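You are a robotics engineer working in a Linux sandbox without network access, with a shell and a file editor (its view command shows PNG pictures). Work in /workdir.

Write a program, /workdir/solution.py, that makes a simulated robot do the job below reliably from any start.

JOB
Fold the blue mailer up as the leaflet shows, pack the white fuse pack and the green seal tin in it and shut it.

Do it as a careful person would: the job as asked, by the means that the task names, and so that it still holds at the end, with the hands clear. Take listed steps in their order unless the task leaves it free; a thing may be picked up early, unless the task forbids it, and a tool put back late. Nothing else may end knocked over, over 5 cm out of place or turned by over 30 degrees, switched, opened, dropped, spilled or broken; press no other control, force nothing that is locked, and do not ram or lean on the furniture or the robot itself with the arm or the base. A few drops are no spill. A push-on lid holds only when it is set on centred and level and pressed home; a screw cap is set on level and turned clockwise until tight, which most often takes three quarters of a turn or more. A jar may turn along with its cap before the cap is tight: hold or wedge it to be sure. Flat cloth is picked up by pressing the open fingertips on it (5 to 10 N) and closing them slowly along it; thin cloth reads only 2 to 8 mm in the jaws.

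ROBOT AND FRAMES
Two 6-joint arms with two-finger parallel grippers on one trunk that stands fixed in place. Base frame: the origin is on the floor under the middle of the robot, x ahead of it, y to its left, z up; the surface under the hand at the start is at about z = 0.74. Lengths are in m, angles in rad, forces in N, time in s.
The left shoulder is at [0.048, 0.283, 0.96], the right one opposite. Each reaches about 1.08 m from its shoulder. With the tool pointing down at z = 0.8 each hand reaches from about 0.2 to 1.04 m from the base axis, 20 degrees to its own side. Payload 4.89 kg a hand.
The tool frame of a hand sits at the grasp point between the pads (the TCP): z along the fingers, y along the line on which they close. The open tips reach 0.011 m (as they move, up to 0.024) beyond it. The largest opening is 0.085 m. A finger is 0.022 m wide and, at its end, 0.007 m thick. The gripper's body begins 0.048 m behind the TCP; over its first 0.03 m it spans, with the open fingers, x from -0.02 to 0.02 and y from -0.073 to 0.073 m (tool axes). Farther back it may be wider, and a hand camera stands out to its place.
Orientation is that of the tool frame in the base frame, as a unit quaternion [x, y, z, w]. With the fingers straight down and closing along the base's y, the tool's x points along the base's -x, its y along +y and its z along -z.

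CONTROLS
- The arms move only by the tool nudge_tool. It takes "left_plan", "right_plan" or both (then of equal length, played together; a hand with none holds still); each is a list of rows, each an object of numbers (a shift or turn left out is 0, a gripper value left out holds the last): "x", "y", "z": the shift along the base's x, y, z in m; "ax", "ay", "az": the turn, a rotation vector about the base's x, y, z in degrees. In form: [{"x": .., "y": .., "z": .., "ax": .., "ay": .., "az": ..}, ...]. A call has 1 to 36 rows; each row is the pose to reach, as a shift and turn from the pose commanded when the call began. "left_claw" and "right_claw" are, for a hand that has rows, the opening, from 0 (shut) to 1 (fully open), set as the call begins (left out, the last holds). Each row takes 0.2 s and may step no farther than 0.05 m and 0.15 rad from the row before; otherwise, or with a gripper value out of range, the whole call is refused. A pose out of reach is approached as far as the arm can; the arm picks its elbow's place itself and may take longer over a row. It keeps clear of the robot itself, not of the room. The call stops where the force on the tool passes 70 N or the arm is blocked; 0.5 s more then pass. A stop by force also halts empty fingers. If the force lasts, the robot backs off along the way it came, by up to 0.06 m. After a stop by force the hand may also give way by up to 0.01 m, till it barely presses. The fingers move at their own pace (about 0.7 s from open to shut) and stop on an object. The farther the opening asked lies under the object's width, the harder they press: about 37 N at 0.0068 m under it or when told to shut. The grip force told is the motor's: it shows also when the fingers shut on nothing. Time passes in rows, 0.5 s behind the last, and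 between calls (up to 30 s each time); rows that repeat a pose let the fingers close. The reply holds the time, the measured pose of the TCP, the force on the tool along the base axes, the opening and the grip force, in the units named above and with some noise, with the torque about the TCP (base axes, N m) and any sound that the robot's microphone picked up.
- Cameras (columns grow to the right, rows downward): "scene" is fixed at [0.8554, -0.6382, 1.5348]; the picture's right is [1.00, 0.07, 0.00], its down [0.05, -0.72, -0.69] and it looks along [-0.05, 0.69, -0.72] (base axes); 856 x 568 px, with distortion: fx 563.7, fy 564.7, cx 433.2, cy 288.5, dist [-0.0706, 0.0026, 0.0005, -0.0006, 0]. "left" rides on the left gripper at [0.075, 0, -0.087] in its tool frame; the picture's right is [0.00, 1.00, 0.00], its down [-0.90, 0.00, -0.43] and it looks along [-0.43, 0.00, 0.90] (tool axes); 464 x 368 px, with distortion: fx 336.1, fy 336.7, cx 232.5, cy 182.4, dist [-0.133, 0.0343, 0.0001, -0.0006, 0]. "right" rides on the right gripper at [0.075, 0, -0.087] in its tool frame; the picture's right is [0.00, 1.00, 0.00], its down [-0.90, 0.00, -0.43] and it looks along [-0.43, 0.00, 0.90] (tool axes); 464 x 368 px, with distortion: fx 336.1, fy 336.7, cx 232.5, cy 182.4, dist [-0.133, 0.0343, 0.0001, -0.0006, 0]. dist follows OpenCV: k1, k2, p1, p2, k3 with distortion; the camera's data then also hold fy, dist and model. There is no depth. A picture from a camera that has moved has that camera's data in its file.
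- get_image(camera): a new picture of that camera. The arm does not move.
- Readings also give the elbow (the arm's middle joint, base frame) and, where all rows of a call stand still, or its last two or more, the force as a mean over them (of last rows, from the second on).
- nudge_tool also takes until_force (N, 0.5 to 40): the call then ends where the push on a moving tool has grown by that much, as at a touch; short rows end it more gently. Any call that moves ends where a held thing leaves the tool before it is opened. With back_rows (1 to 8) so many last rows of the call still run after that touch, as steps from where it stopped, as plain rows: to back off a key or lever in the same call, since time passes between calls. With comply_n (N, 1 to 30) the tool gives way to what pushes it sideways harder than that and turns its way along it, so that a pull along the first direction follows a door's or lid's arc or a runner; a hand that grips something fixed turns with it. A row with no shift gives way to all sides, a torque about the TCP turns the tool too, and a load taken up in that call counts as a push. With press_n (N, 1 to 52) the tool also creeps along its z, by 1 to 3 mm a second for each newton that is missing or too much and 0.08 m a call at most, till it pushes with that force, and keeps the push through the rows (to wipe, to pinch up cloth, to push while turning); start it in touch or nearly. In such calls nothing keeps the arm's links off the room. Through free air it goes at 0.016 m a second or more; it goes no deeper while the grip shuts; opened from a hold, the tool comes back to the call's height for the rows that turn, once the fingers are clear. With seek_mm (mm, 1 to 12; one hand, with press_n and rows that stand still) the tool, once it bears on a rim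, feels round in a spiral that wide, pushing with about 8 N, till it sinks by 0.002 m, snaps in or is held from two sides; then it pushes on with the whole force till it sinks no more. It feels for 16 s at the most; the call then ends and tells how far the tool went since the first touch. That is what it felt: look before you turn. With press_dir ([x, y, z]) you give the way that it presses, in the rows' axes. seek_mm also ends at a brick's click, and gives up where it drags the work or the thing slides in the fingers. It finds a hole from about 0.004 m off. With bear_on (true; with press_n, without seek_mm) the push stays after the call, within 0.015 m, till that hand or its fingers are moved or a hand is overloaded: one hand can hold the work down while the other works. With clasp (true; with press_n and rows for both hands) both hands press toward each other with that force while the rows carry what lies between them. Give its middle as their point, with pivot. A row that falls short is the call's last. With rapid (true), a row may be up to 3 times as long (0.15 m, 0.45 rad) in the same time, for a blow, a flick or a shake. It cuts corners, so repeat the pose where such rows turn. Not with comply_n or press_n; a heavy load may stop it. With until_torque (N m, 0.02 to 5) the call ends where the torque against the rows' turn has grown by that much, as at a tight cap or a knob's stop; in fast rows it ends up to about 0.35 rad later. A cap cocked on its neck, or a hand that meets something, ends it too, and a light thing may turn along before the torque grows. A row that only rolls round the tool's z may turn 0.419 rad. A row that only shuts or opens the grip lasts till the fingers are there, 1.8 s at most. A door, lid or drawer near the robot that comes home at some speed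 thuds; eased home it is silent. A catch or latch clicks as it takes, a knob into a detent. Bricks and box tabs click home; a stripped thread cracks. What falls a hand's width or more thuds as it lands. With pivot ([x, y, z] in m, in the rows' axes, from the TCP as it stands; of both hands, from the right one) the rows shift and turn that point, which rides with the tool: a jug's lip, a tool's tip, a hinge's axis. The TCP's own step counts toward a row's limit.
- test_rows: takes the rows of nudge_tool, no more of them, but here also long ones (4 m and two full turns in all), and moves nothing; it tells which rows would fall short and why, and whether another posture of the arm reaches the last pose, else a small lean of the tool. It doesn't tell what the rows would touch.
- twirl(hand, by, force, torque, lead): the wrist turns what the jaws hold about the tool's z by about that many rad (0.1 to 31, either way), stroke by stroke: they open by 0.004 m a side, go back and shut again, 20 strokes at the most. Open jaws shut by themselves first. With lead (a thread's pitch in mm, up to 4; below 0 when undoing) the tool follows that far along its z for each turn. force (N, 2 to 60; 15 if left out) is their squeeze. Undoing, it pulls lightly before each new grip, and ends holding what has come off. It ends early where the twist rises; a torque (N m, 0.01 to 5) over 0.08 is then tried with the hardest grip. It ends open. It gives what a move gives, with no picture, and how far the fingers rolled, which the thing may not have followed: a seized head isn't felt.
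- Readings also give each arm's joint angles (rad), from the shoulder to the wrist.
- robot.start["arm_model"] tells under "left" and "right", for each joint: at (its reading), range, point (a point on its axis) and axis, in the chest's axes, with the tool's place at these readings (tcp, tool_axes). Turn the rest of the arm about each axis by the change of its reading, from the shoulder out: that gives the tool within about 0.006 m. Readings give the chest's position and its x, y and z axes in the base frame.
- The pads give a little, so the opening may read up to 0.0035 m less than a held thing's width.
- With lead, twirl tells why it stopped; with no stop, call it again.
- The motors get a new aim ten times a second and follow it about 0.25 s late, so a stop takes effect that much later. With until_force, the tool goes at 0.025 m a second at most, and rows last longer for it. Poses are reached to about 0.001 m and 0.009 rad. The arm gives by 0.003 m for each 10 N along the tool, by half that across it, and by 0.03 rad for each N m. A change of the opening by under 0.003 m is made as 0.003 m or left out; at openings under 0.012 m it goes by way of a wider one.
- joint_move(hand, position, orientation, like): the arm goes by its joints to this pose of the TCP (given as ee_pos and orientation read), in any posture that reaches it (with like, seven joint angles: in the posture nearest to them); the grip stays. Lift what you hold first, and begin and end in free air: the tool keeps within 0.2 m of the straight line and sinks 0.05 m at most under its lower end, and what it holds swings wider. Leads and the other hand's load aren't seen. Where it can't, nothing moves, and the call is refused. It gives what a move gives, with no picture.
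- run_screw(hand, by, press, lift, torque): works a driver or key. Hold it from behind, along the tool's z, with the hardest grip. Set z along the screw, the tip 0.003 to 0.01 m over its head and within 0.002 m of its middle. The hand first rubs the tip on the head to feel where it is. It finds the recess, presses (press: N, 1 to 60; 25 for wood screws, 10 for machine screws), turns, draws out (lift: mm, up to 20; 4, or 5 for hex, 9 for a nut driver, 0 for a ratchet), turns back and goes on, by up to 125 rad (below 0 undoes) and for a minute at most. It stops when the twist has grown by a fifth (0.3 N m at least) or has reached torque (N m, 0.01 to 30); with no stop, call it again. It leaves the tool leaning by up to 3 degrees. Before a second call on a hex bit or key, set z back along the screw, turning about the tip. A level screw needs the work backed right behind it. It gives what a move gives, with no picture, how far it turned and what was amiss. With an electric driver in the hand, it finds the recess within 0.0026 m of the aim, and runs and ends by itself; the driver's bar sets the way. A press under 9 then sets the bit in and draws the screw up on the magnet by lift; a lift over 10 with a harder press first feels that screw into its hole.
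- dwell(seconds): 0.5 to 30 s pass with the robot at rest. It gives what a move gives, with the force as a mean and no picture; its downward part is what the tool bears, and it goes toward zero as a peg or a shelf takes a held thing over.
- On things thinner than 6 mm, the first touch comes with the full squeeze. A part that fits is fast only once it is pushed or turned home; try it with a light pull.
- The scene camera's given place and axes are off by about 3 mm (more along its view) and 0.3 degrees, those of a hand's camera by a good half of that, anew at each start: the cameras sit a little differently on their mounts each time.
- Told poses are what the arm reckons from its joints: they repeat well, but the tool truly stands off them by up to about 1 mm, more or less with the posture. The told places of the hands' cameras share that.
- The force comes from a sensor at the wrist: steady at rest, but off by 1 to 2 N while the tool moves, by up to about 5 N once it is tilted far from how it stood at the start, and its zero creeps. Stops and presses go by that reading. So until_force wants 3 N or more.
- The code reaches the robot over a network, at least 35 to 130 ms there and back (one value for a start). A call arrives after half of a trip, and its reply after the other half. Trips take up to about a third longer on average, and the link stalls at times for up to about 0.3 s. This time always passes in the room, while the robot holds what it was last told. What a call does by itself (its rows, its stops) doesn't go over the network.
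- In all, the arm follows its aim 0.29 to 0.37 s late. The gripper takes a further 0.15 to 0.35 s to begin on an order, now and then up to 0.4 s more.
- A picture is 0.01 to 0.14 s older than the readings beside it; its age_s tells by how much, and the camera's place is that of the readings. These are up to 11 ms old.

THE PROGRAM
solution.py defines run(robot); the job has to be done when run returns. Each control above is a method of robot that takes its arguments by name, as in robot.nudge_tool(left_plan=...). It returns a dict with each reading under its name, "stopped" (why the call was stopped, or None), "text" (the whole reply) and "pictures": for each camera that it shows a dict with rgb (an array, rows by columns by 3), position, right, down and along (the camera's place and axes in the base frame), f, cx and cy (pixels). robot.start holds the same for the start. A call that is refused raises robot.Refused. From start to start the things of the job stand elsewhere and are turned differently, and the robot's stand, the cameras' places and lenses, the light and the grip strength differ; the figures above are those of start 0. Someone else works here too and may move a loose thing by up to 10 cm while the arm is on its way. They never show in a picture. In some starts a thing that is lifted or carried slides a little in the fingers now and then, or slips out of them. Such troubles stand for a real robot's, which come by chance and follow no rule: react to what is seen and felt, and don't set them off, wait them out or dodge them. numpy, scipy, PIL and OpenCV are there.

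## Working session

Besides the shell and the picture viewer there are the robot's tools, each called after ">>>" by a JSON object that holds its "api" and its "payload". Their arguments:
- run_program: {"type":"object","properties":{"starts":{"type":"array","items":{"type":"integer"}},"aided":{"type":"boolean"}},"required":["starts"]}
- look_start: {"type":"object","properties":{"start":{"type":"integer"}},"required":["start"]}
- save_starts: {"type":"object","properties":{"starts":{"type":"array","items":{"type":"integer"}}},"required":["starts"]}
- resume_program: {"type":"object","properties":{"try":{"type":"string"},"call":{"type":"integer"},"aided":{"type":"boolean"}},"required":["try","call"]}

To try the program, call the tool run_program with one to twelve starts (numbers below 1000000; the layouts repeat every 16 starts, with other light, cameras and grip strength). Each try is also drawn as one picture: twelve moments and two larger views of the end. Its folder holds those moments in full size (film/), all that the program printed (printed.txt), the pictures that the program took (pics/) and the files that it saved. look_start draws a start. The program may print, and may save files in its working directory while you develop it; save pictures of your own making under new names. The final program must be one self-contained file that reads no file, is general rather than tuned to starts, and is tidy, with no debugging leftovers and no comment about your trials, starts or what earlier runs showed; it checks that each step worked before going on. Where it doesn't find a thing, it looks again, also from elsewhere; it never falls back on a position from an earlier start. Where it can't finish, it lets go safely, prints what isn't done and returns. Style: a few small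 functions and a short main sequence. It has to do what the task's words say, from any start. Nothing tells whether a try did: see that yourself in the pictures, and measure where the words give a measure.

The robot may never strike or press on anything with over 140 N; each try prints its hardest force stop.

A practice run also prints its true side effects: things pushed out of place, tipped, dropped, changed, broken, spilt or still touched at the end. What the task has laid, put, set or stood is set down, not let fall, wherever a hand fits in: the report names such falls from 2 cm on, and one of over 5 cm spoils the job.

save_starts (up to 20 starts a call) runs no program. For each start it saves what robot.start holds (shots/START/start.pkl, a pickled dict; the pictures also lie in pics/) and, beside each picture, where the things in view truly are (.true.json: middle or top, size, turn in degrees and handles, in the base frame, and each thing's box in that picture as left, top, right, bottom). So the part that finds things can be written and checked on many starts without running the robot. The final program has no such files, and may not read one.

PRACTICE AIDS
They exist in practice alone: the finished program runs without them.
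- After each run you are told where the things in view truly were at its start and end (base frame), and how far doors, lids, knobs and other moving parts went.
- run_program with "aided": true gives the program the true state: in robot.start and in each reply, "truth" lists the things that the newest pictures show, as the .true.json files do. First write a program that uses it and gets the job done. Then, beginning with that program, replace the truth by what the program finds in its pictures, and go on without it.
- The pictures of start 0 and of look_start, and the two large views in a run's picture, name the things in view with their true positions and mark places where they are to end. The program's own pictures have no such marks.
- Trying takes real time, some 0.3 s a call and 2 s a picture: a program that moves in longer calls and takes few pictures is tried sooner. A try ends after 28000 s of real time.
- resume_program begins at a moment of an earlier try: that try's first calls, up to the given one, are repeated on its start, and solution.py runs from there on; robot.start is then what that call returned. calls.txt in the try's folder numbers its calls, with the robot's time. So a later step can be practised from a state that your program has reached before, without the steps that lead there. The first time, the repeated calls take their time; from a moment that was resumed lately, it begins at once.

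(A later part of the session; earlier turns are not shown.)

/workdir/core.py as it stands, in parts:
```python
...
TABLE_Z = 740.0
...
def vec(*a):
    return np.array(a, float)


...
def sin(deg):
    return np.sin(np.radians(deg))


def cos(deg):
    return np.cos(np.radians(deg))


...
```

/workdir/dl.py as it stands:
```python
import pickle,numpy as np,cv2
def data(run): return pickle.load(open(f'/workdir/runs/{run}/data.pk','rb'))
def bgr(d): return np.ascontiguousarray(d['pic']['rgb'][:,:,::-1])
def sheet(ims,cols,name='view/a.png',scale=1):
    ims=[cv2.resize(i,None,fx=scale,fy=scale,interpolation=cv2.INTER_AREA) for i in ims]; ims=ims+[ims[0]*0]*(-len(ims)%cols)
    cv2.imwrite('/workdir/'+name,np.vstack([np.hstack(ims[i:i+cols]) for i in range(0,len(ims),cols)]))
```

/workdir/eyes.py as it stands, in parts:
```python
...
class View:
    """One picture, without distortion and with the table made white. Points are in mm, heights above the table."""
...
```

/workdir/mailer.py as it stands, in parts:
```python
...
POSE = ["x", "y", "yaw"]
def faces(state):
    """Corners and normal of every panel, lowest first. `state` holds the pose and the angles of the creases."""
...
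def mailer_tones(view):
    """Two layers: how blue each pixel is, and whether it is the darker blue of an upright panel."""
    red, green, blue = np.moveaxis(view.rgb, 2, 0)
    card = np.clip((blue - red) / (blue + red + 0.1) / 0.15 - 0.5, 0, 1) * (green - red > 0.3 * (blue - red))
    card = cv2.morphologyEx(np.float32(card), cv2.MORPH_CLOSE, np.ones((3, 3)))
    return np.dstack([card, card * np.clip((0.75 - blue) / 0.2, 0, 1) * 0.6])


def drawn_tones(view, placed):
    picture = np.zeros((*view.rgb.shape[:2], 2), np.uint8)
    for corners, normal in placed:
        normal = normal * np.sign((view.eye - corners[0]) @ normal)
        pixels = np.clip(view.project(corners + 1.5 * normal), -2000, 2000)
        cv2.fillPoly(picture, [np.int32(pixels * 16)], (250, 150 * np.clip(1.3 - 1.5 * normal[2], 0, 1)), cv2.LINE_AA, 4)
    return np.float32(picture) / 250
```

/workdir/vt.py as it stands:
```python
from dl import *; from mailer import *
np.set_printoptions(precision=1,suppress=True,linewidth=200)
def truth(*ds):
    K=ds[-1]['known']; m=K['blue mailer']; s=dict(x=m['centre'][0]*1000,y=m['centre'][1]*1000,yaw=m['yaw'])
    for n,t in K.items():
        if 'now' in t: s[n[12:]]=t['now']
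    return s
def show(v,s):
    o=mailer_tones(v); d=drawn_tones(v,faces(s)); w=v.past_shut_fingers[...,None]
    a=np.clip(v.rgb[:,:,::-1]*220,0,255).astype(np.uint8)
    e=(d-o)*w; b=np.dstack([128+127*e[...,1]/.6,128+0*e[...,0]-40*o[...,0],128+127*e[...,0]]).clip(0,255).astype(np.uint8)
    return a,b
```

View /workdir/view/a.png

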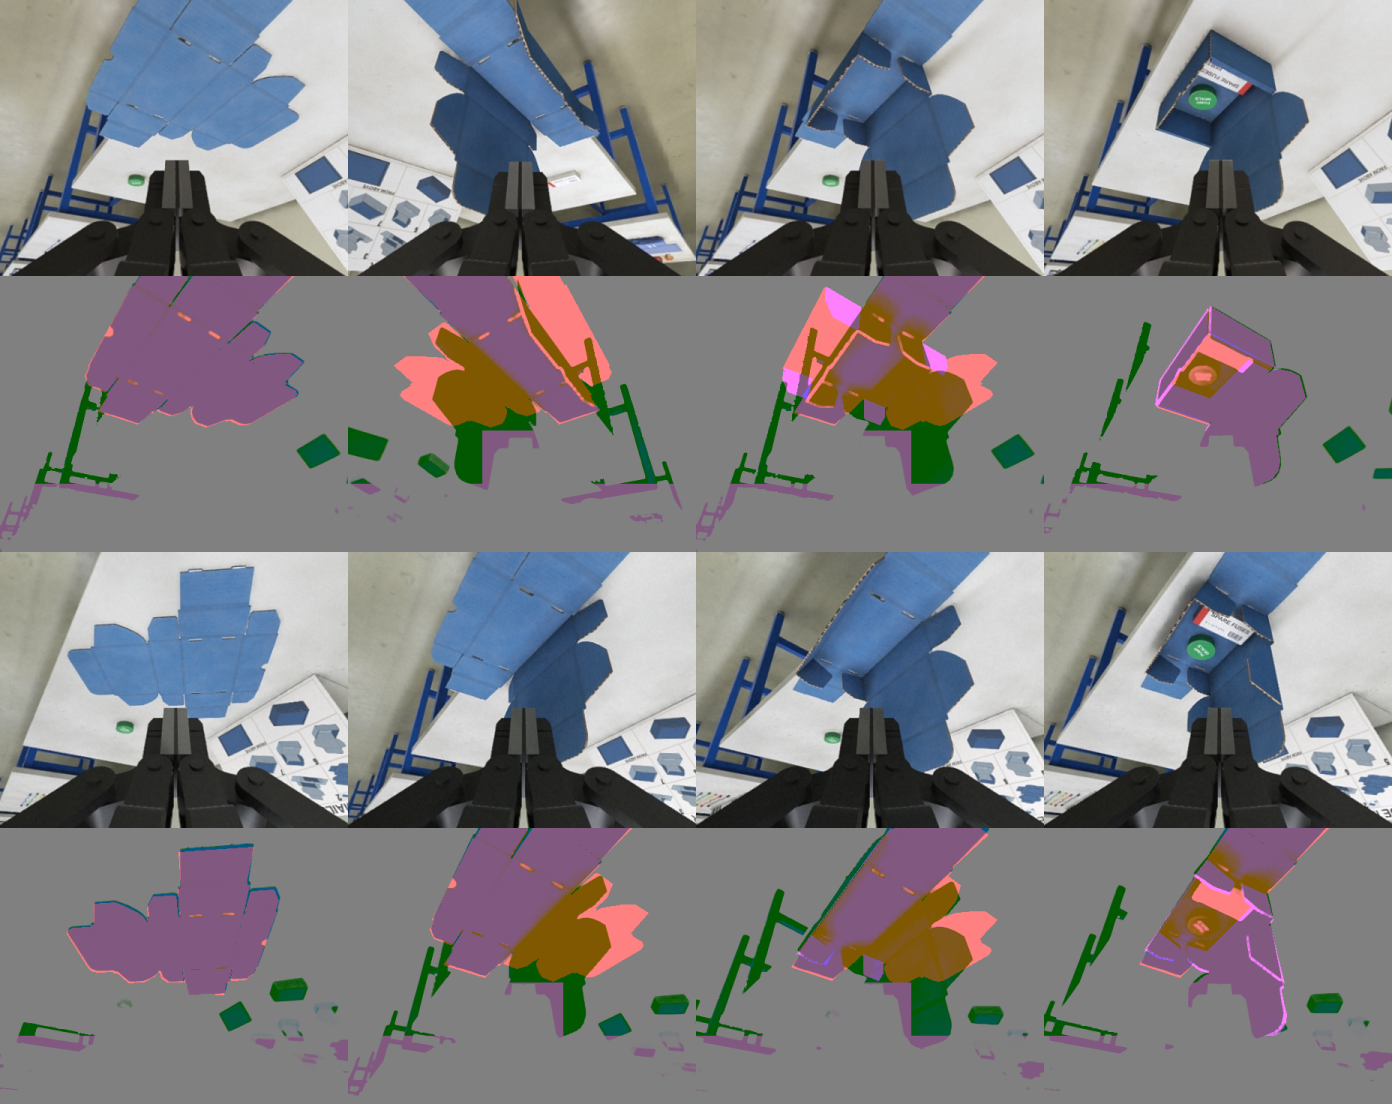

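```bash
cd /workdir; cat >> mailer.py <<'E'


def misfit(views, state, blur):
    placed = faces(state)
    layers = [(drawn_tones(view, placed) - view.tones) * view.past_shut_fingers[..., None] for view in views]
    step = int(blur)
    return np.concatenate([cv2.GaussianBlur(cv2.resize(layer, None, fx=1 / step, fy=1 / step, interpolation=cv2.INTER_AREA), (0, 0), 1.0).ravel()
                           for layer in layers])


def refined(views, state, names, blurs=(8, 8, 8, 4, 4, 2, 2, 2)):
    """Gauss-Newton steps on the named values of the state, from coarse to fine."""
    for blur in blurs:
        steps = [blur * (0.5 if name in ("x", "y") else 0.25 if name == "yaw" else 1.0) for name in names]
        slopes = np.array([(misfit(views, state | {name: state[name] + step}, blur)
                            - misfit(views, state | {name: state[name] - step}, blur)) / 2 for name, step in zip(names, steps)])
        change = np.linalg.solve(slopes @ slopes.T + 0.3 * np.eye(len(names)), -slopes @ misfit(views, state, blur))
        state = state | {name: state[name] + step * k for name, step, k in zip(names, steps, np.clip(change, -5, 5))}
    return state
E
cat >> vt.py <<'E'
NOM={'fold_back_wall':{'back wall':87},'fold_front_wall':{'front wall':89,'left front ear':-15,'right front ear':-15},'fold_earsright':{'right front ear':90,'right back ear':90},
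 'fold_earsleft':{'left front ear':90,'left back ear':90},'right_wallsleft':{'front wall':89,'back wall':88},
 'fold_side_wallleft':{'left outer wall':90,'left wall top':90,'left inner wall':90},'fold_side_wallright':{'right outer wall':90,'right wall top':90,'right inner wall':90},
 'wingR':{'right lid wing':87},'wingL':{'left lid wing':87},'shut':{'lid':48,'tuck flap':55}}
def mk(d):
    v=View(d['pic']); v.tones=mailer_tones(v); return v
def pairs(D):
    ang={}
    for a,b in zip(D,D[1:]):
        if a['cam']=='left' and b['cam']=='right' and a['tag']==b['tag'] and a['tag'][:6]!='survey':
            ang=ang|NOM.get(a['tag'],{}); t=truth(b); yield a['tag'],[mk(a),mk(b)],{k:t[k] for k in POSE},ang,list(NOM.get(a['tag'],{})),t
E
python3 -c "
from vt import *; import time
for r,n in ((0,30),(1,9),(5,5),(9,9),(14,7)):
    print('start',r)
    for tag,V,t,ang,new,T in list(pairs(data(f'033_start{r}')))[:n]:
        t0=time.time(); s=refined(V,t|ang|dict(x=t['x']+12,y=t['y']-10,yaw=t['yaw']+4),POSE+list(dict.fromkeys(new+(['back wall'] if ang else []))))
        one=[refined([v],s,POSE,(2,2,2)) for v in V]
        print(f'{tag[:14]:14s}',np.array([s[k]-t[k] for k in POSE]),*[np.array([o[k]-t[k] for k in POSE]) for o in one],[round(s[k]) for k in new],round(s.get('back wall',0)),f'{time.time()-t0:.1f}s')
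"
```

```text
start 0
first          [-0.5  0.4 -0.7] [-0.9  3.4 -0.4] [-1.3 -1.4 -0.4] [] 0 0.3s
drag           [-0.4  1.   0.2] [-0.6  3.2  0.4] [-1.7 -1.1  0.4] [] 0 0.3s
drag           [-1.3  0.8  0.3] [-1.2  3.2  0.3] [-1.1 -2.   0. ] [] 0 0.3s
drag           [-1.   1.4 -0.2] [ 0.   3.4 -0.3] [-0.7 -1.4 -0.4] [] 0 0.3s
drag           [-0.6  0.8  0.2] [-0.9  5.1 -0. ] [-0.6 -0.7  0.2] [] 0 0.3s
drag           [-0.2  0.1  0.3] [0.3 2.7 0.3] [-0.4 -1.8  0.3] [] 0 0.3s
fold_back_wall [0.7 1.6 0. ] [ 0.5  2.6 -0.1] [0.1 0.2 0.1] [88] 88 0.3s
fold_front_wal [1.6 1.9 0.2] [ 1.1  3.7 -0. ] [0.7 0.6 0.5] [86, -27, -19] 87 0.5s
fold_earsright [-0.   2.4 -0.3] [ 0.5  3.1 -0.4] [-1.8  0.4  0.5] [87, 93] 81 0.4s
fold_earsleft  [-0.7  2.1  0. ] [-1.1  3.1 -0.3] [-1.9  0.5  0.5] [87, 94] 79 0.4s
right_wallslef [-0.   2.3 -0.1] [-1.2  4.  -0.3] [-1.2 -0.2  0.4] [90, 89] 89 0.4s
fold_side_wall [ 0.5  1.5 -0.8] [-0.3  2.5 -1.2] [ 0.3  0.6 -0.6] [94, 79, 80] 89 0.5s
fold_side_wall [ 0.2  1.8 -0.4] [0.7 2.9 0. ] [-0.2  0.8 -0.8] [90, 87, 75] 90 0.5s
push_inright   [ 3.3  2.5 -1. ] [ 3.6  3.1 -1. ] [0.8 1.1 0.1] [] 92 0.3s
packed         [ 1.8  1.6 -0.7] [2.1 2.3 0. ] [ 1.2  0.6 -1.1] [] 90 0.3s
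packed         [ 1.8  1.6 -0.7] [ 2.3  1.8 -0.1] [ 1.6  0.6 -1.6] [] 90 0.3s
wingR          [2.7 1.5 0.2] [ 1.7  2.8 -0.1] [ 2.4  0.6 -0.2] [89] 90 0.4s
wingL          [ 2.4  1.7 -0.6] [3.1 2.1 0.1] [ 1.7  0.9 -0.6] [89] 90 0.4s
shut           [ 2.7  1.4 -0.1] [ 3.1  1.2 -0.1] [ 2.2  1.1 -0.1] [42, 63] 95 0.4s
start 1
first          [-4.   2.2  0.6] [-4.3  2.2  0.7] [-3.3  2.2  0.5] [] 0 0.3s
drag           [-3.8  2.4  0.5] [-4.2  2.1  0.6] [-3.   2.6  0.4] [] 0 0.3s
drag           [-2.6  2.2 -0.1] [-1.9  2.2  0.2] [-3.1  2.3 -0.3] [] 0 0.3s
drag           [-2.3  2.   0.3] [-3.2  1.3  0.2] [-2.1  2.9 -0.2] [] 0 0.3s
drag           [-3.2  1.8  0.2] [-3.3  3.3 -0. ] [-3.8  0.5  0.5] [] 0 0.3s
drag           [-2.6  2.5  0.1] [-2.4  2.   0.2] [-2.6  2.7  0.1] [] 0 0.3s
drag           [-3.4  1.8  0.2] [-3.2  2.1  0.2] [-3.8  1.1  0.2] [] 0 0.3s
fold_back_wall [-2.1  2.1 -0.4] [-2.4  1.9 -0.4] [-2.3  1.7 -0.3] [89] 89 0.3s
fold_front_wal [-1.6  2.2 -0.4] [-1.   2.2 -0.1] [-1.4  2.5 -0.5] [72, -1, -1] 82 0.5s
start 5
first          [-1.9  0.9  0.5] [-4.2  2.1  0.3] [ 0.1 -0.1  0.1] [] 0 0.3s
drag           [-3.3  1.6  0.1] [-5.3  2.3 -0.2] [-0.5  1.6 -0.3] [] 0 0.3s
drag           [-2.9  0.5  0.6] [-5.7  3.6 -0.3] [-0.5  0.7  0.4] [] 0 0.3s
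drag           [-2.5  0.6  0.3] [-5.5  1.8 -0.2] [-0.3  1.4 -0.1] [] 0 0.3s
drag           [-3.   0.5  0.5] [-5.   2.3 -0.1] [-0.5  0.4  0.2] [] 0 0.3s
start 9
first          [-1.5  2.6  0.3] [-1.5  5.7  0.3] [-1.4 -0.8  0.4] [] 0 0.3s
drag           [-1.4  2.5 -0.3] [-2.   4.6 -0.3] [-1.9 -0.4 -0.2] [] 0 0.3s
drag           [-1.7  2.1  0.3] [-2.   5.1  0.2] [-1.5 -0.7  0.2] [] 0 0.3s
drag           [-1.9  2.4  0.1] [-1.   5.  -0.1] [-1.3 -0.5 -0.2] [] 0 0.3s
drag           [-2.7  2.6  0.1] [-2.3  6.  -0.2] [-2.9  0.7  0.1] [] 0 0.3s
drag           [-1.4  1.4  0.2] [-1.6  5.6  0.1] [-1.2 -0.6  0.1] [] 0 0.3s
drag           [-1.8  3.   0.4] [-2.2  5.5  0.3] [-1.6  0.3  0.4] [] 0 0.3s
fold_back_wall [-0.4  3.   0.4] [-1.1  4.5  0.2] [-0.6  1.4  0.4] [88] 88 0.3s
fold_front_wal [ 0.3  2.9 -0.4] [-0.1  4.7 -0.4] [-0.1  1.2 -0.2] [71, -1, 0] 82 0.5s
start 14
first          [ 0.2 -1.1  0.2] [ 2.3 -3.1  0.1] [-2.1  0.   0.2] [] 0 0.3s
drag           [-0.4 -0.4 -0.5] [ 1.8 -2.2 -0.5] [-3.7 -0.  -0.2] [] 0 0.3s
drag           [ 1.2  0.8 -0.4] [4.  0.1 0.1] [-0.7  1.7 -0.2] [] 0 0.3s
drag           [ 0.3 -0.1 -0.2] [ 3.3 -1.7  0.2] [-1.4  0.3  0.2] [] 0 0.3s
drag           [0.3 0.5 0. ] [ 2.2 -2.1  0.1] [-2.2  0.5  0.9] [] 0 0.3s
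drag           [ 1.4  0.6 -0.7] [ 4.  -2.  -0.2] [-1.3  0.9 -0.1] [] 0 0.3s
drag           [ 1.1  0.7 -0.1] [ 3.  -1.3  0.3] [-1.7  1.5  0.6] [] 0 0.3s
```

```bash
cd /workdir
cat > cal.py <<'E'
from vt import *
import copy,sys
def mkw(d):
    v=mk(d); p=d['pic']; v.K=np.array([[p['f'],0,p['cx']],[0,p['fy'],p['cy']],[0,0,1]]); v.A=np.array([p['right'],p['down'],p['along']]); v.e0=v.eye.copy(); v.cam=d['cam']
    if d['width']>20:
        r,c=np.indices(v.rgb.shape[:2]); x=(c-p['cx'])/p['f']; y=(r-p['cy'])/p['fy']; v.past_shut_fingers=(y<.1)|((abs(x)<.2)&(y<.5))
    return v
def fix(v,c):
    v.eye=v.e0+c[:3]@v.A; v.lens=v.K@cv2.Rodrigues(np.radians(c[3:]))[0]@v.A
SIG=np.array([1.7,1.7,2.5,.17,.17,.17])
def calibrate(groups,W):
    n=len(groups); x=np.zeros(12+3*n)
    def res(x,blur):
        out=[]
        for k,(V,s) in enumerate(groups):
            for v in V: fix(v,(x[:6] if v.cam=='left' else x[6:12])*SIG)
            d=x[12+3*k:15+3*k]; out.append(misfit(V,s|dict(x=s['x']+d[0],y=s['y']+d[1],yaw=s['yaw']+d[2]/3),blur))
        return np.concatenate(out)
    for blur in (4,2,2,2):
        J=np.array([(res(x+e,blur)-res(x-e,blur))/2 for e in np.eye(len(x))]); P=np.r_[np.full(12,W),np.zeros(3*n)]
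        x=x-np.linalg.solve(J@J.T+np.diag(P+1e-3),J@res(x,blur)+P*x)
    return {'left':x[:6]*SIG,'right':x[6:12]*SIG},x[12:]
if __name__=='__main__':
  for W in (.3,2):
    E=[]
    for r,n in ((0,19),(1,9),(5,5),(9,9),(14,7)):
        D=data(f'033_start{r}'); t=truth(D[5]); t={k:t[k] for k in POSE}
        C,d=calibrate([([mkw(d) for d in D[:6]],t)],W); e=[]
        ang={}
        for a,b in [(a,b) for a,b in zip(D,D[1:]) if a['cam']=='left' and b['cam']=='right' and a['tag']==b['tag'] and a['tag'][:6]!='survey'][:n]:
            ang=ang|NOM.get(a['tag'],{}); t=truth(b); t={k:t[k] for k in POSE}; V=[mkw(a),mkw(b)]
            for v in V: fix(v,C[v.cam])
            s=refined(V,t|ang,POSE+list(dict.fromkeys(list(NOM.get(a['tag'],{}))+(['back wall'] if ang else []))),(4,2,2,2)); one=[refined([v],s,POSE,(2,2)) for v in V]
            e.append([o[k]-t[k] for o in [s]+one for k in POSE[:2]])
        print(W,r,np.mean(e,0),np.abs(e).max(0)[:2],C['left'].round(2),C['right'].round(2))
E
python3 cal.py
```

```text
0.3 0 [ 1.  -0.5  1.1 -0.8  1.1 -0.1] [2.8 1.6] [-2.  -0.9  1.1  0.4  0.  -0.2] [ 0.3 -0.2 -1.4  0.2  0.1 -0.1]
0.3 1 [-0.1 -0.3 -0.  -0.4 -0.5 -0.3] [1.  0.5] [ 0.4  1.   0.6  0.2 -0.  -0.3] [-1.   0.1 -3.8  0.1  0.1  0.3]
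0.3 5 [1.2 1.2 1.1 1.3 1.1 1.1] [1.9 1.5] [ 2.   1.5 -0.6  0.3 -0.2 -0.2] [-0.7  1.5 -2.2 -0.   0.  -0. ]
0.3 9 [0.5 0.7 0.7 0.6 0.4 0.7] [1.7 1.6] [-2.   1.8  1.7  0.3 -0.1  0. ] [-0.4  0.2  1.   0.1  0.   0.1]
0.3 14 [ 0.4  0.4  0.5  0.7 -0.   0. ] [1.1 1.7] [-1.3 -1.4  0.7 -0.2 -0.1  0.1] [-1.5  1.2 -3.3  0.1 -0.   0.2]
2 0 [0.9 0.6 1.3 0.1 0.9 1. ] [2.5 1.4] [-1.   0.4  0.9  0.2  0.1 -0. ] [ 0.   0.4 -0.4  0.1 -0.  -0.1]
2 1 [-0.5  0.4 -0.2  0.2 -1.1  0.2] [1.4 0.8] [ 0.5  1.   0.9  0.1 -0.1 -0.3] [-1.8  0.1 -2.8  0.  -0.   0.2]
2 5 [0.5 0.9 0.2 1.2 0.6 0.8] [1.3 1.1] [ 1.9  1.7  0.8  0.2 -0.2 -0.1] [-0.5  0.3 -1.9  0.1  0.  -0. ]
2 9 [0.5 0.7 0.7 0.8 0.1 0.6] [1.6 1.7] [-0.4  2.3  1.5  0.2  0.   0.1] [-0.5  0.4  1.1  0.1  0.   0.1]
2 14 [ 0.3 -0.1  0.4  0.3  0.  -0.3] [1.1 1.1] [-0.8 -1.4  0.8 -0.2  0.  -0. ] [-1.   0.7 -3.1  0.1  0.1  0.1]
```

```bash
cd /workdir
python3 -c "
from dl import *
ims=[]
for r in (0,9,14):
    D=data(f'033_start{r}'); L=[d for d in D if d['tag'] in('hover110','hover50','held','inside')]
    ims+=[bgr(d) for d in [d for d in L if d['cam']=='left'][:3]+[d for d in L if d['cam']=='right'][:2]+[[d for d in L if d['tag']=='inside'][r==9]]]
sheet(ims,6,scale=.55)
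"
```

```text
(no output)
```

View /workdir/view/a.png

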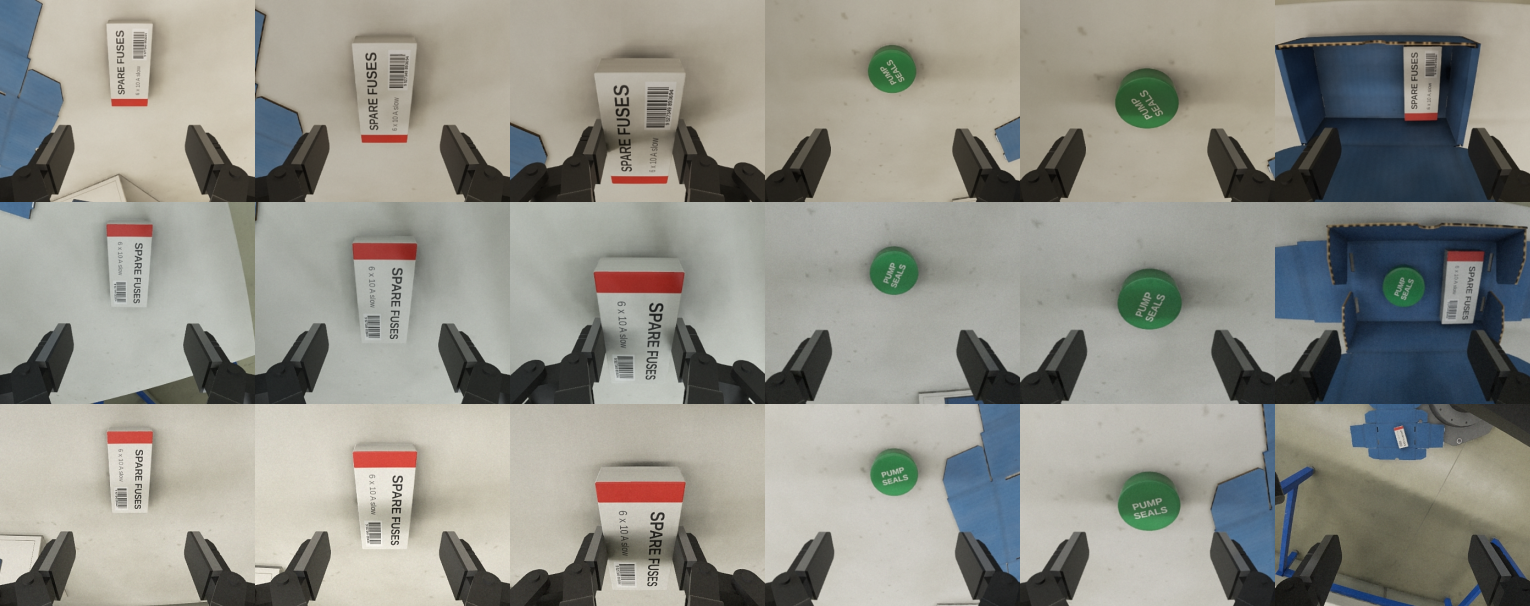

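```bash
cd /workdir; cat > eyes.py <<'E'
import cv2
from core import *


class View:
    """A hand's picture, without distortion and with the table made white. Points are in mm, z above the table."""

    def __init__(self, picture, opening, mount):
        self.matrix = np.array([[picture["f"], 0, picture["cx"]], [0, picture["fy"], picture["cy"]], [0, 0, 1]])
        self.axes = np.array([picture["right"], picture["down"], picture["along"]])
        self.position = 1000 * vec(*picture["position"]) - [0, 0, TABLE_Z]
        self.mount = mount
        rgb = cv2.undistort(np.float32(picture["rgb"]), self.matrix, vec(*picture["dist"]))
        pale = rgb.min(2)
        self.rgb = rgb / np.median(rgb[pale >= np.percentile(pale, 90)], 0)
        rows, columns = np.indices(pale.shape)
        down, beside = (rows - picture["cy"]) / picture["fy"], abs(columns - picture["cx"]) / picture["f"] - opening / 250
        self.clear = (down < 0.07) | (beside < -0.1) | ((down < 0.28) & (beside > 0.16 + opening / 1200))
        self.tones = self.mailer_tones()

    def mailer_tones(self):
        """Two layers: whether a pixel is the mailer's blue, and whether it is as dark as an upright panel."""
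        red, green, blue = np.moveaxis(self.rgb, 2, 0)
        card = np.clip((blue - red) / (blue + red + 0.1) / 0.15 - 0.5, 0, 1) * (green - red > 0.3 * (blue - red))
        card = cv2.morphologyEx(np.float32(card), cv2.MORPH_CLOSE, np.ones((3, 3)))
        return np.dstack([card, card * np.clip((0.75 - blue) / 0.2, 0, 1) * 0.6])

    def eye(self):
        return self.position + self.mount[:3] @ self.axes

    def project(self, points):
        seen = (points - self.eye()) @ (self.matrix @ cv2.Rodrigues(np.radians(self.mount[3:]))[0] @ self.axes).T
        return seen[..., :2] / np.maximum(seen[..., 2:], 1)

    def sample(self, image, points, outside=0.0):
        return cv2.remap(np.float32(image), np.float32(self.project(points)), None, cv2.INTER_LINEAR, borderValue=outside)


def grid(xs, ys, height):
    return np.stack(np.broadcast_arrays(xs[:, None], ys[None, :], height), -1)


def table_edge(view):
    """The x at which the floor gives way to the brighter table in front of this camera."""
    xs = np.arange(490.0, 740.0)
    brightness = np.median(view.sample(view.rgb.min(2), grid(xs, view.position[1] + np.arange(-60.0, 140.0, 4) * np.sign(view.position[1]), 0.0)), 1)
    rise = (brightness[6:] - brightness[:-6]) * (brightness[:-6] > 0)
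    near = abs(np.arange(len(rise)) - rise.argmax()) < 6
    return np.average(xs[3:-3][near], weights=rise[near]) if rise.max() > 0.08 else None


def patch(view, mask, height, least, most):
    """The points (x, y) of the largest convex patch of `mask` at that height whose area is in range."""
    corner = vec(450, -700)
    plan = view.sample(mask, grid(np.arange(700.0) + corner[0], np.arange(1400.0) + corner[1], height)) > 0.5
    plan = cv2.morphologyEx(np.uint8(plan), cv2.MORPH_CLOSE, np.ones((7, 7)))
    hulls = [cv2.convexHull(c) for c in cv2.findContours(plan, cv2.RETR_EXTERNAL, cv2.CHAIN_APPROX_SIMPLE)[0]]
    hulls = [hull for hull in hulls if least < cv2.contourArea(hull) < most]
    if not hulls:
        return None
    return np.argwhere(cv2.fillConvexPoly(0 * plan, max(hulls, key=cv2.contourArea), 1)) + corner


def spot_tin(view, floor):
    """The tin's x, y and heading, from its green."""
    red, green, blue = np.moveaxis(cv2.blur(view.rgb, (3, 3)), 2, 0)
    points = patch(view, green - np.maximum(red, blue) > 0.05, floor + 12, 800, 5000)
    return None if points is None else vec(*points.mean(0), 0)


def spot_pack(view, floor):
    """The pack's x, y and heading, from the red band across one end and the print beside it."""
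    red, green, blue = np.moveaxis(view.rgb, 2, 0)
    band = patch(view, red - np.maximum(green, blue) > 0.3 * red + 0.04, floor + 19, 200, 1000)
    if band is None:
        return None
    along, across = np.linalg.eigh(np.cov(band.T))[1].T
    paper = cv2.morphologyEx(view.rgb.min(2), cv2.MORPH_CLOSE, np.ones((9, 9)))
    ink = (paper - green).clip(0) * (paper > 0.45)

    def print_toward(way):
        label = grid(np.arange(14.0, 88.0), np.arange(-17.0, 18.0), floor + 19)
        label[..., :2] = band.mean(0) + label[..., :2] @ [way, across]
        return view.sample(ink, label).mean()

    along = max(along, -along, key=print_toward)
    return vec(*band.mean(0) + 44 * along, np.degrees(np.arctan2(along[1], along[0])))
E
cat > it.py <<'E'
from dl import *; from eyes import *
import cal
np.set_printoptions(precision=1,suppress=True,linewidth=200)
C={0:([-1,.4,.9,.2,.1,0],[0,.4,-.4,.1,0,-.1]),1:([.5,1,.9,.1,-.1,-.3],[-1.8,.1,-2.8,0,0,.2]),5:([1.9,1.7,.8,.2,-.2,-.1],[-.5,.3,-1.9,.1,0,0]),9:([-.4,2.3,1.5,.2,0,.1],[-.5,.4,1.1,.1,0,.1]),14:([-.8,-1.4,.8,-.2,0,0],[-1,.7,-3.1,.1,.1,.1])}
for r in C:
    D=data(f'033_start{r}'); print('start',r,end=' ')
    for d in D:
        if d['tag'] not in('survey1','survey2','first','hover110','hover50','held','parked','inside') or (r in(5,14) and d['n']>100): continue
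        v=View(d['pic'],d['width'],np.array(C[r][d['cam']=='right'],float))
        if d['tag']=='survey1': print('edge',np.round(table_edge(v),1),end=' ')
        for nm,f in (('white fuse pack',spot_pack),('green seal tin',spot_tin)):
            t=d['truth'].get(nm); fl=(t['centre'][2]*1000-749) if t else 0; p=f(v,fl)
            if p is None and t is None: continue
            if p is None or t is None: print(f"[{d['tag']} {nm[0]} {'MISS' if t else p}]",end=' '); continue
            e=p[:2]-np.array(t['centre'][:2])*1000
            if nm[0]=='w': a=np.radians(p[2]); e=np.r_[e@[np.cos(a),np.sin(a)],e@[-np.sin(a),np.cos(a)],(p[2]-t['yaw']+90)%180-90]
            print(d['tag'][0]+d['tag'][-2:],nm[0],e,end=' ')
    print()
E
sed -i 's/^import cal$//' it.py; python3 it.py
```

```text
start 0 edge 630.1 sy1 w [-0.1 -0.9 -0.5] [survey1 g MISS] edge 629.3 [survey1 w MISS] sy1 g [ 0.6 -1.3] sy2 w [ 0.6 -0.1 -0.4] [survey2 g MISS] [survey2 w MISS] sy2 g [ 1.2 -0.6] [first w MISS] fst g [ 1.  -2.7] [first w MISS] [first g MISS] h10 w [-0.   0.1  0.1] [hover110 g MISS] h50 w [-0.4  0.3 -0.4] [hover50 g MISS] hld w [-1.6  0.1 -0.3] [held g MISS] ped w [0. 0. 0.] [parked g MISS] [hover110 w MISS] h10 g [ 2.6 -1.5] [hover50 w MISS] h50 g [ 3.2 -1. ] [held w MISS] hld g [ 4.  -0.9] [parked w MISS] ped g [ 2.2 -0.9] h10 w [-0.5 -0.  -0.1] [hover110 g MISS] h50 w [-1.   0.2 -0.2] [hover50 g MISS] hld w [-0.5  0.3 -0.1] [held g MISS] ide w [-1.  -1.3 -1. ] [inside g MISS] [hover110 w MISS] h10 g [ 2.1 -1. ] [hover50 w MISS] h50 g [ 3.2 -0.9] [held w MISS] hld g [ 3.9 -1.4] ide w [-1.9  0.4  0. ] ide g [ 2.3 -0.8] 
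start 1 edge 579.8 sy1 w [0.  1.6 0. ] [survey1 g MISS] edge 580.7 [survey1 w MISS] sy1 g [ 0.  -1.1] sy2 w [0.4 0.5 0.8] [survey2 g MISS] [survey2 w MISS] [survey2 g MISS] [first w MISS] fst g [-0.4  0. ] fst w [0.8 2.4 0.3] [first g MISS] h10 w [-0.6 -0.3 -0.2] [hover110 g MISS] h50 w [-0.8 -0.6 -0.1] [hover50 g MISS] hld w [-0.8  0.1 -0.4] [held g MISS] ped w [-0.5  0.   0.1] [parked g MISS] [hover110 w MISS] h10 g [ 1.9 -1.7] [hover50 w MISS] h50 g [ 2.  -1.5] [held w MISS] hld g [ 3.8 -1.1] [parked w MISS] ped g [ 1.8 -1.4] h10 w [-0.3  0.  -0.2] [hover110 g MISS] h50 w [-0.5 -0.5  0. ] [hover50 g MISS] hld w [-1.1 -1.1 -0.4] [held g MISS] ide w [-1.  -0.4 -0.2] [inside g MISS] [hover110 w MISS] h10 g [ 1.4 -1.9] [hover50 w MISS] h50 g [ 2.3 -1.8] [held w MISS] hld g [ 3.7 -1.2] ide w [ 0.4 -0.4  0.2] ide g [ 3.  -0.8] 
start 5 edge 581.1 sy1 w [-1.   0.4 -0.2] [survey1 g MISS] edge 581.4 [survey1 w MISS] sy1 g [ 2.  -1.2] [survey2 w MISS] [survey2 g MISS] [survey2 w MISS] sy2 g [12.6 -0.8] [first w MISS] fst g [ 1.4 -1.3] fst w [-4.  -1.2 -1.1] [first g MISS] h10 w [-1.7  0.3  0.1] [hover110 g MISS] h50 w [-2.5  0.9  0.2] [hover50 g MISS] hld w [-2.1 -0.3 -0.2] [held g MISS] ped w [-1.6  0.2  0.5] [parked g MISS] 
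start 9 edge 580.7 sy1 w [-0.1 -0.  -0. ] [survey1 g MISS] edge 582.2 [survey1 w MISS] sy1 g [2.9 0.4] [survey2 w MISS] [survey2 g MISS] [survey2 w MISS] sy2 g [3.2 0.2] [first w MISS] fst g [2.  0.4] fst w [1.4 0.2 0.1] [first g MISS] h10 w [-0.2  0.4  0. ] [hover110 g MISS] h50 w [-0.3  0.2 -0.3] [hover50 g MISS] hld w [-0.3 -0.  -0.5] [held g MISS] ped w [ 0.5 -0.1  0. ] [parked g MISS] h10 w [0.1 0.8 0.6] [hover110 g MISS] h50 w [-0.5  0.1  0.1] [hover50 g MISS] hld w [0.2 1.1 0.8] [held g MISS] ide w [-0.1  0.3 -0.4] [inside g MISS] [hover110 w MISS] h10 g [3.1 1. ] [hover50 w MISS] h50 g [3.  1.2] [held w MISS] hld g [3.3 1.4] ide w [ 0.8  0.8 -0.1] ide g [3.1 1.1] 
start 14 edge 580.8 sy1 w [1.5 1.5 1. ] [survey1 g MISS] edge 581.5 [survey1 w MISS] sy1 g [ 1.8 -1.7] sy2 w [ 1.7 -0.4 -0.9] [survey2 g MISS] [survey2 w MISS] sy2 g [ 2.3 -1.7] [first w MISS] fst g [-0.  -1.7] [first w MISS] [first g MISS] h10 w [ 0.1  0.6 -0.2] [hover110 g MISS] h50 w [-0.2  0.5 -0.4] [hover50 g MISS] hld w [ 0.3  0.6 -0. ] [held g MISS] ped w [-0.1  0.3  0.6] [parked g MISS] [hover110 w MISS] h10 g [ 1.7 -1.3] [hover50 w MISS] h50 g [ 2.1 -0.9] [held w MISS] hld g [ 4.1 -0.8] [parked w MISS] ped g [ 2.8 -0.9] 
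```

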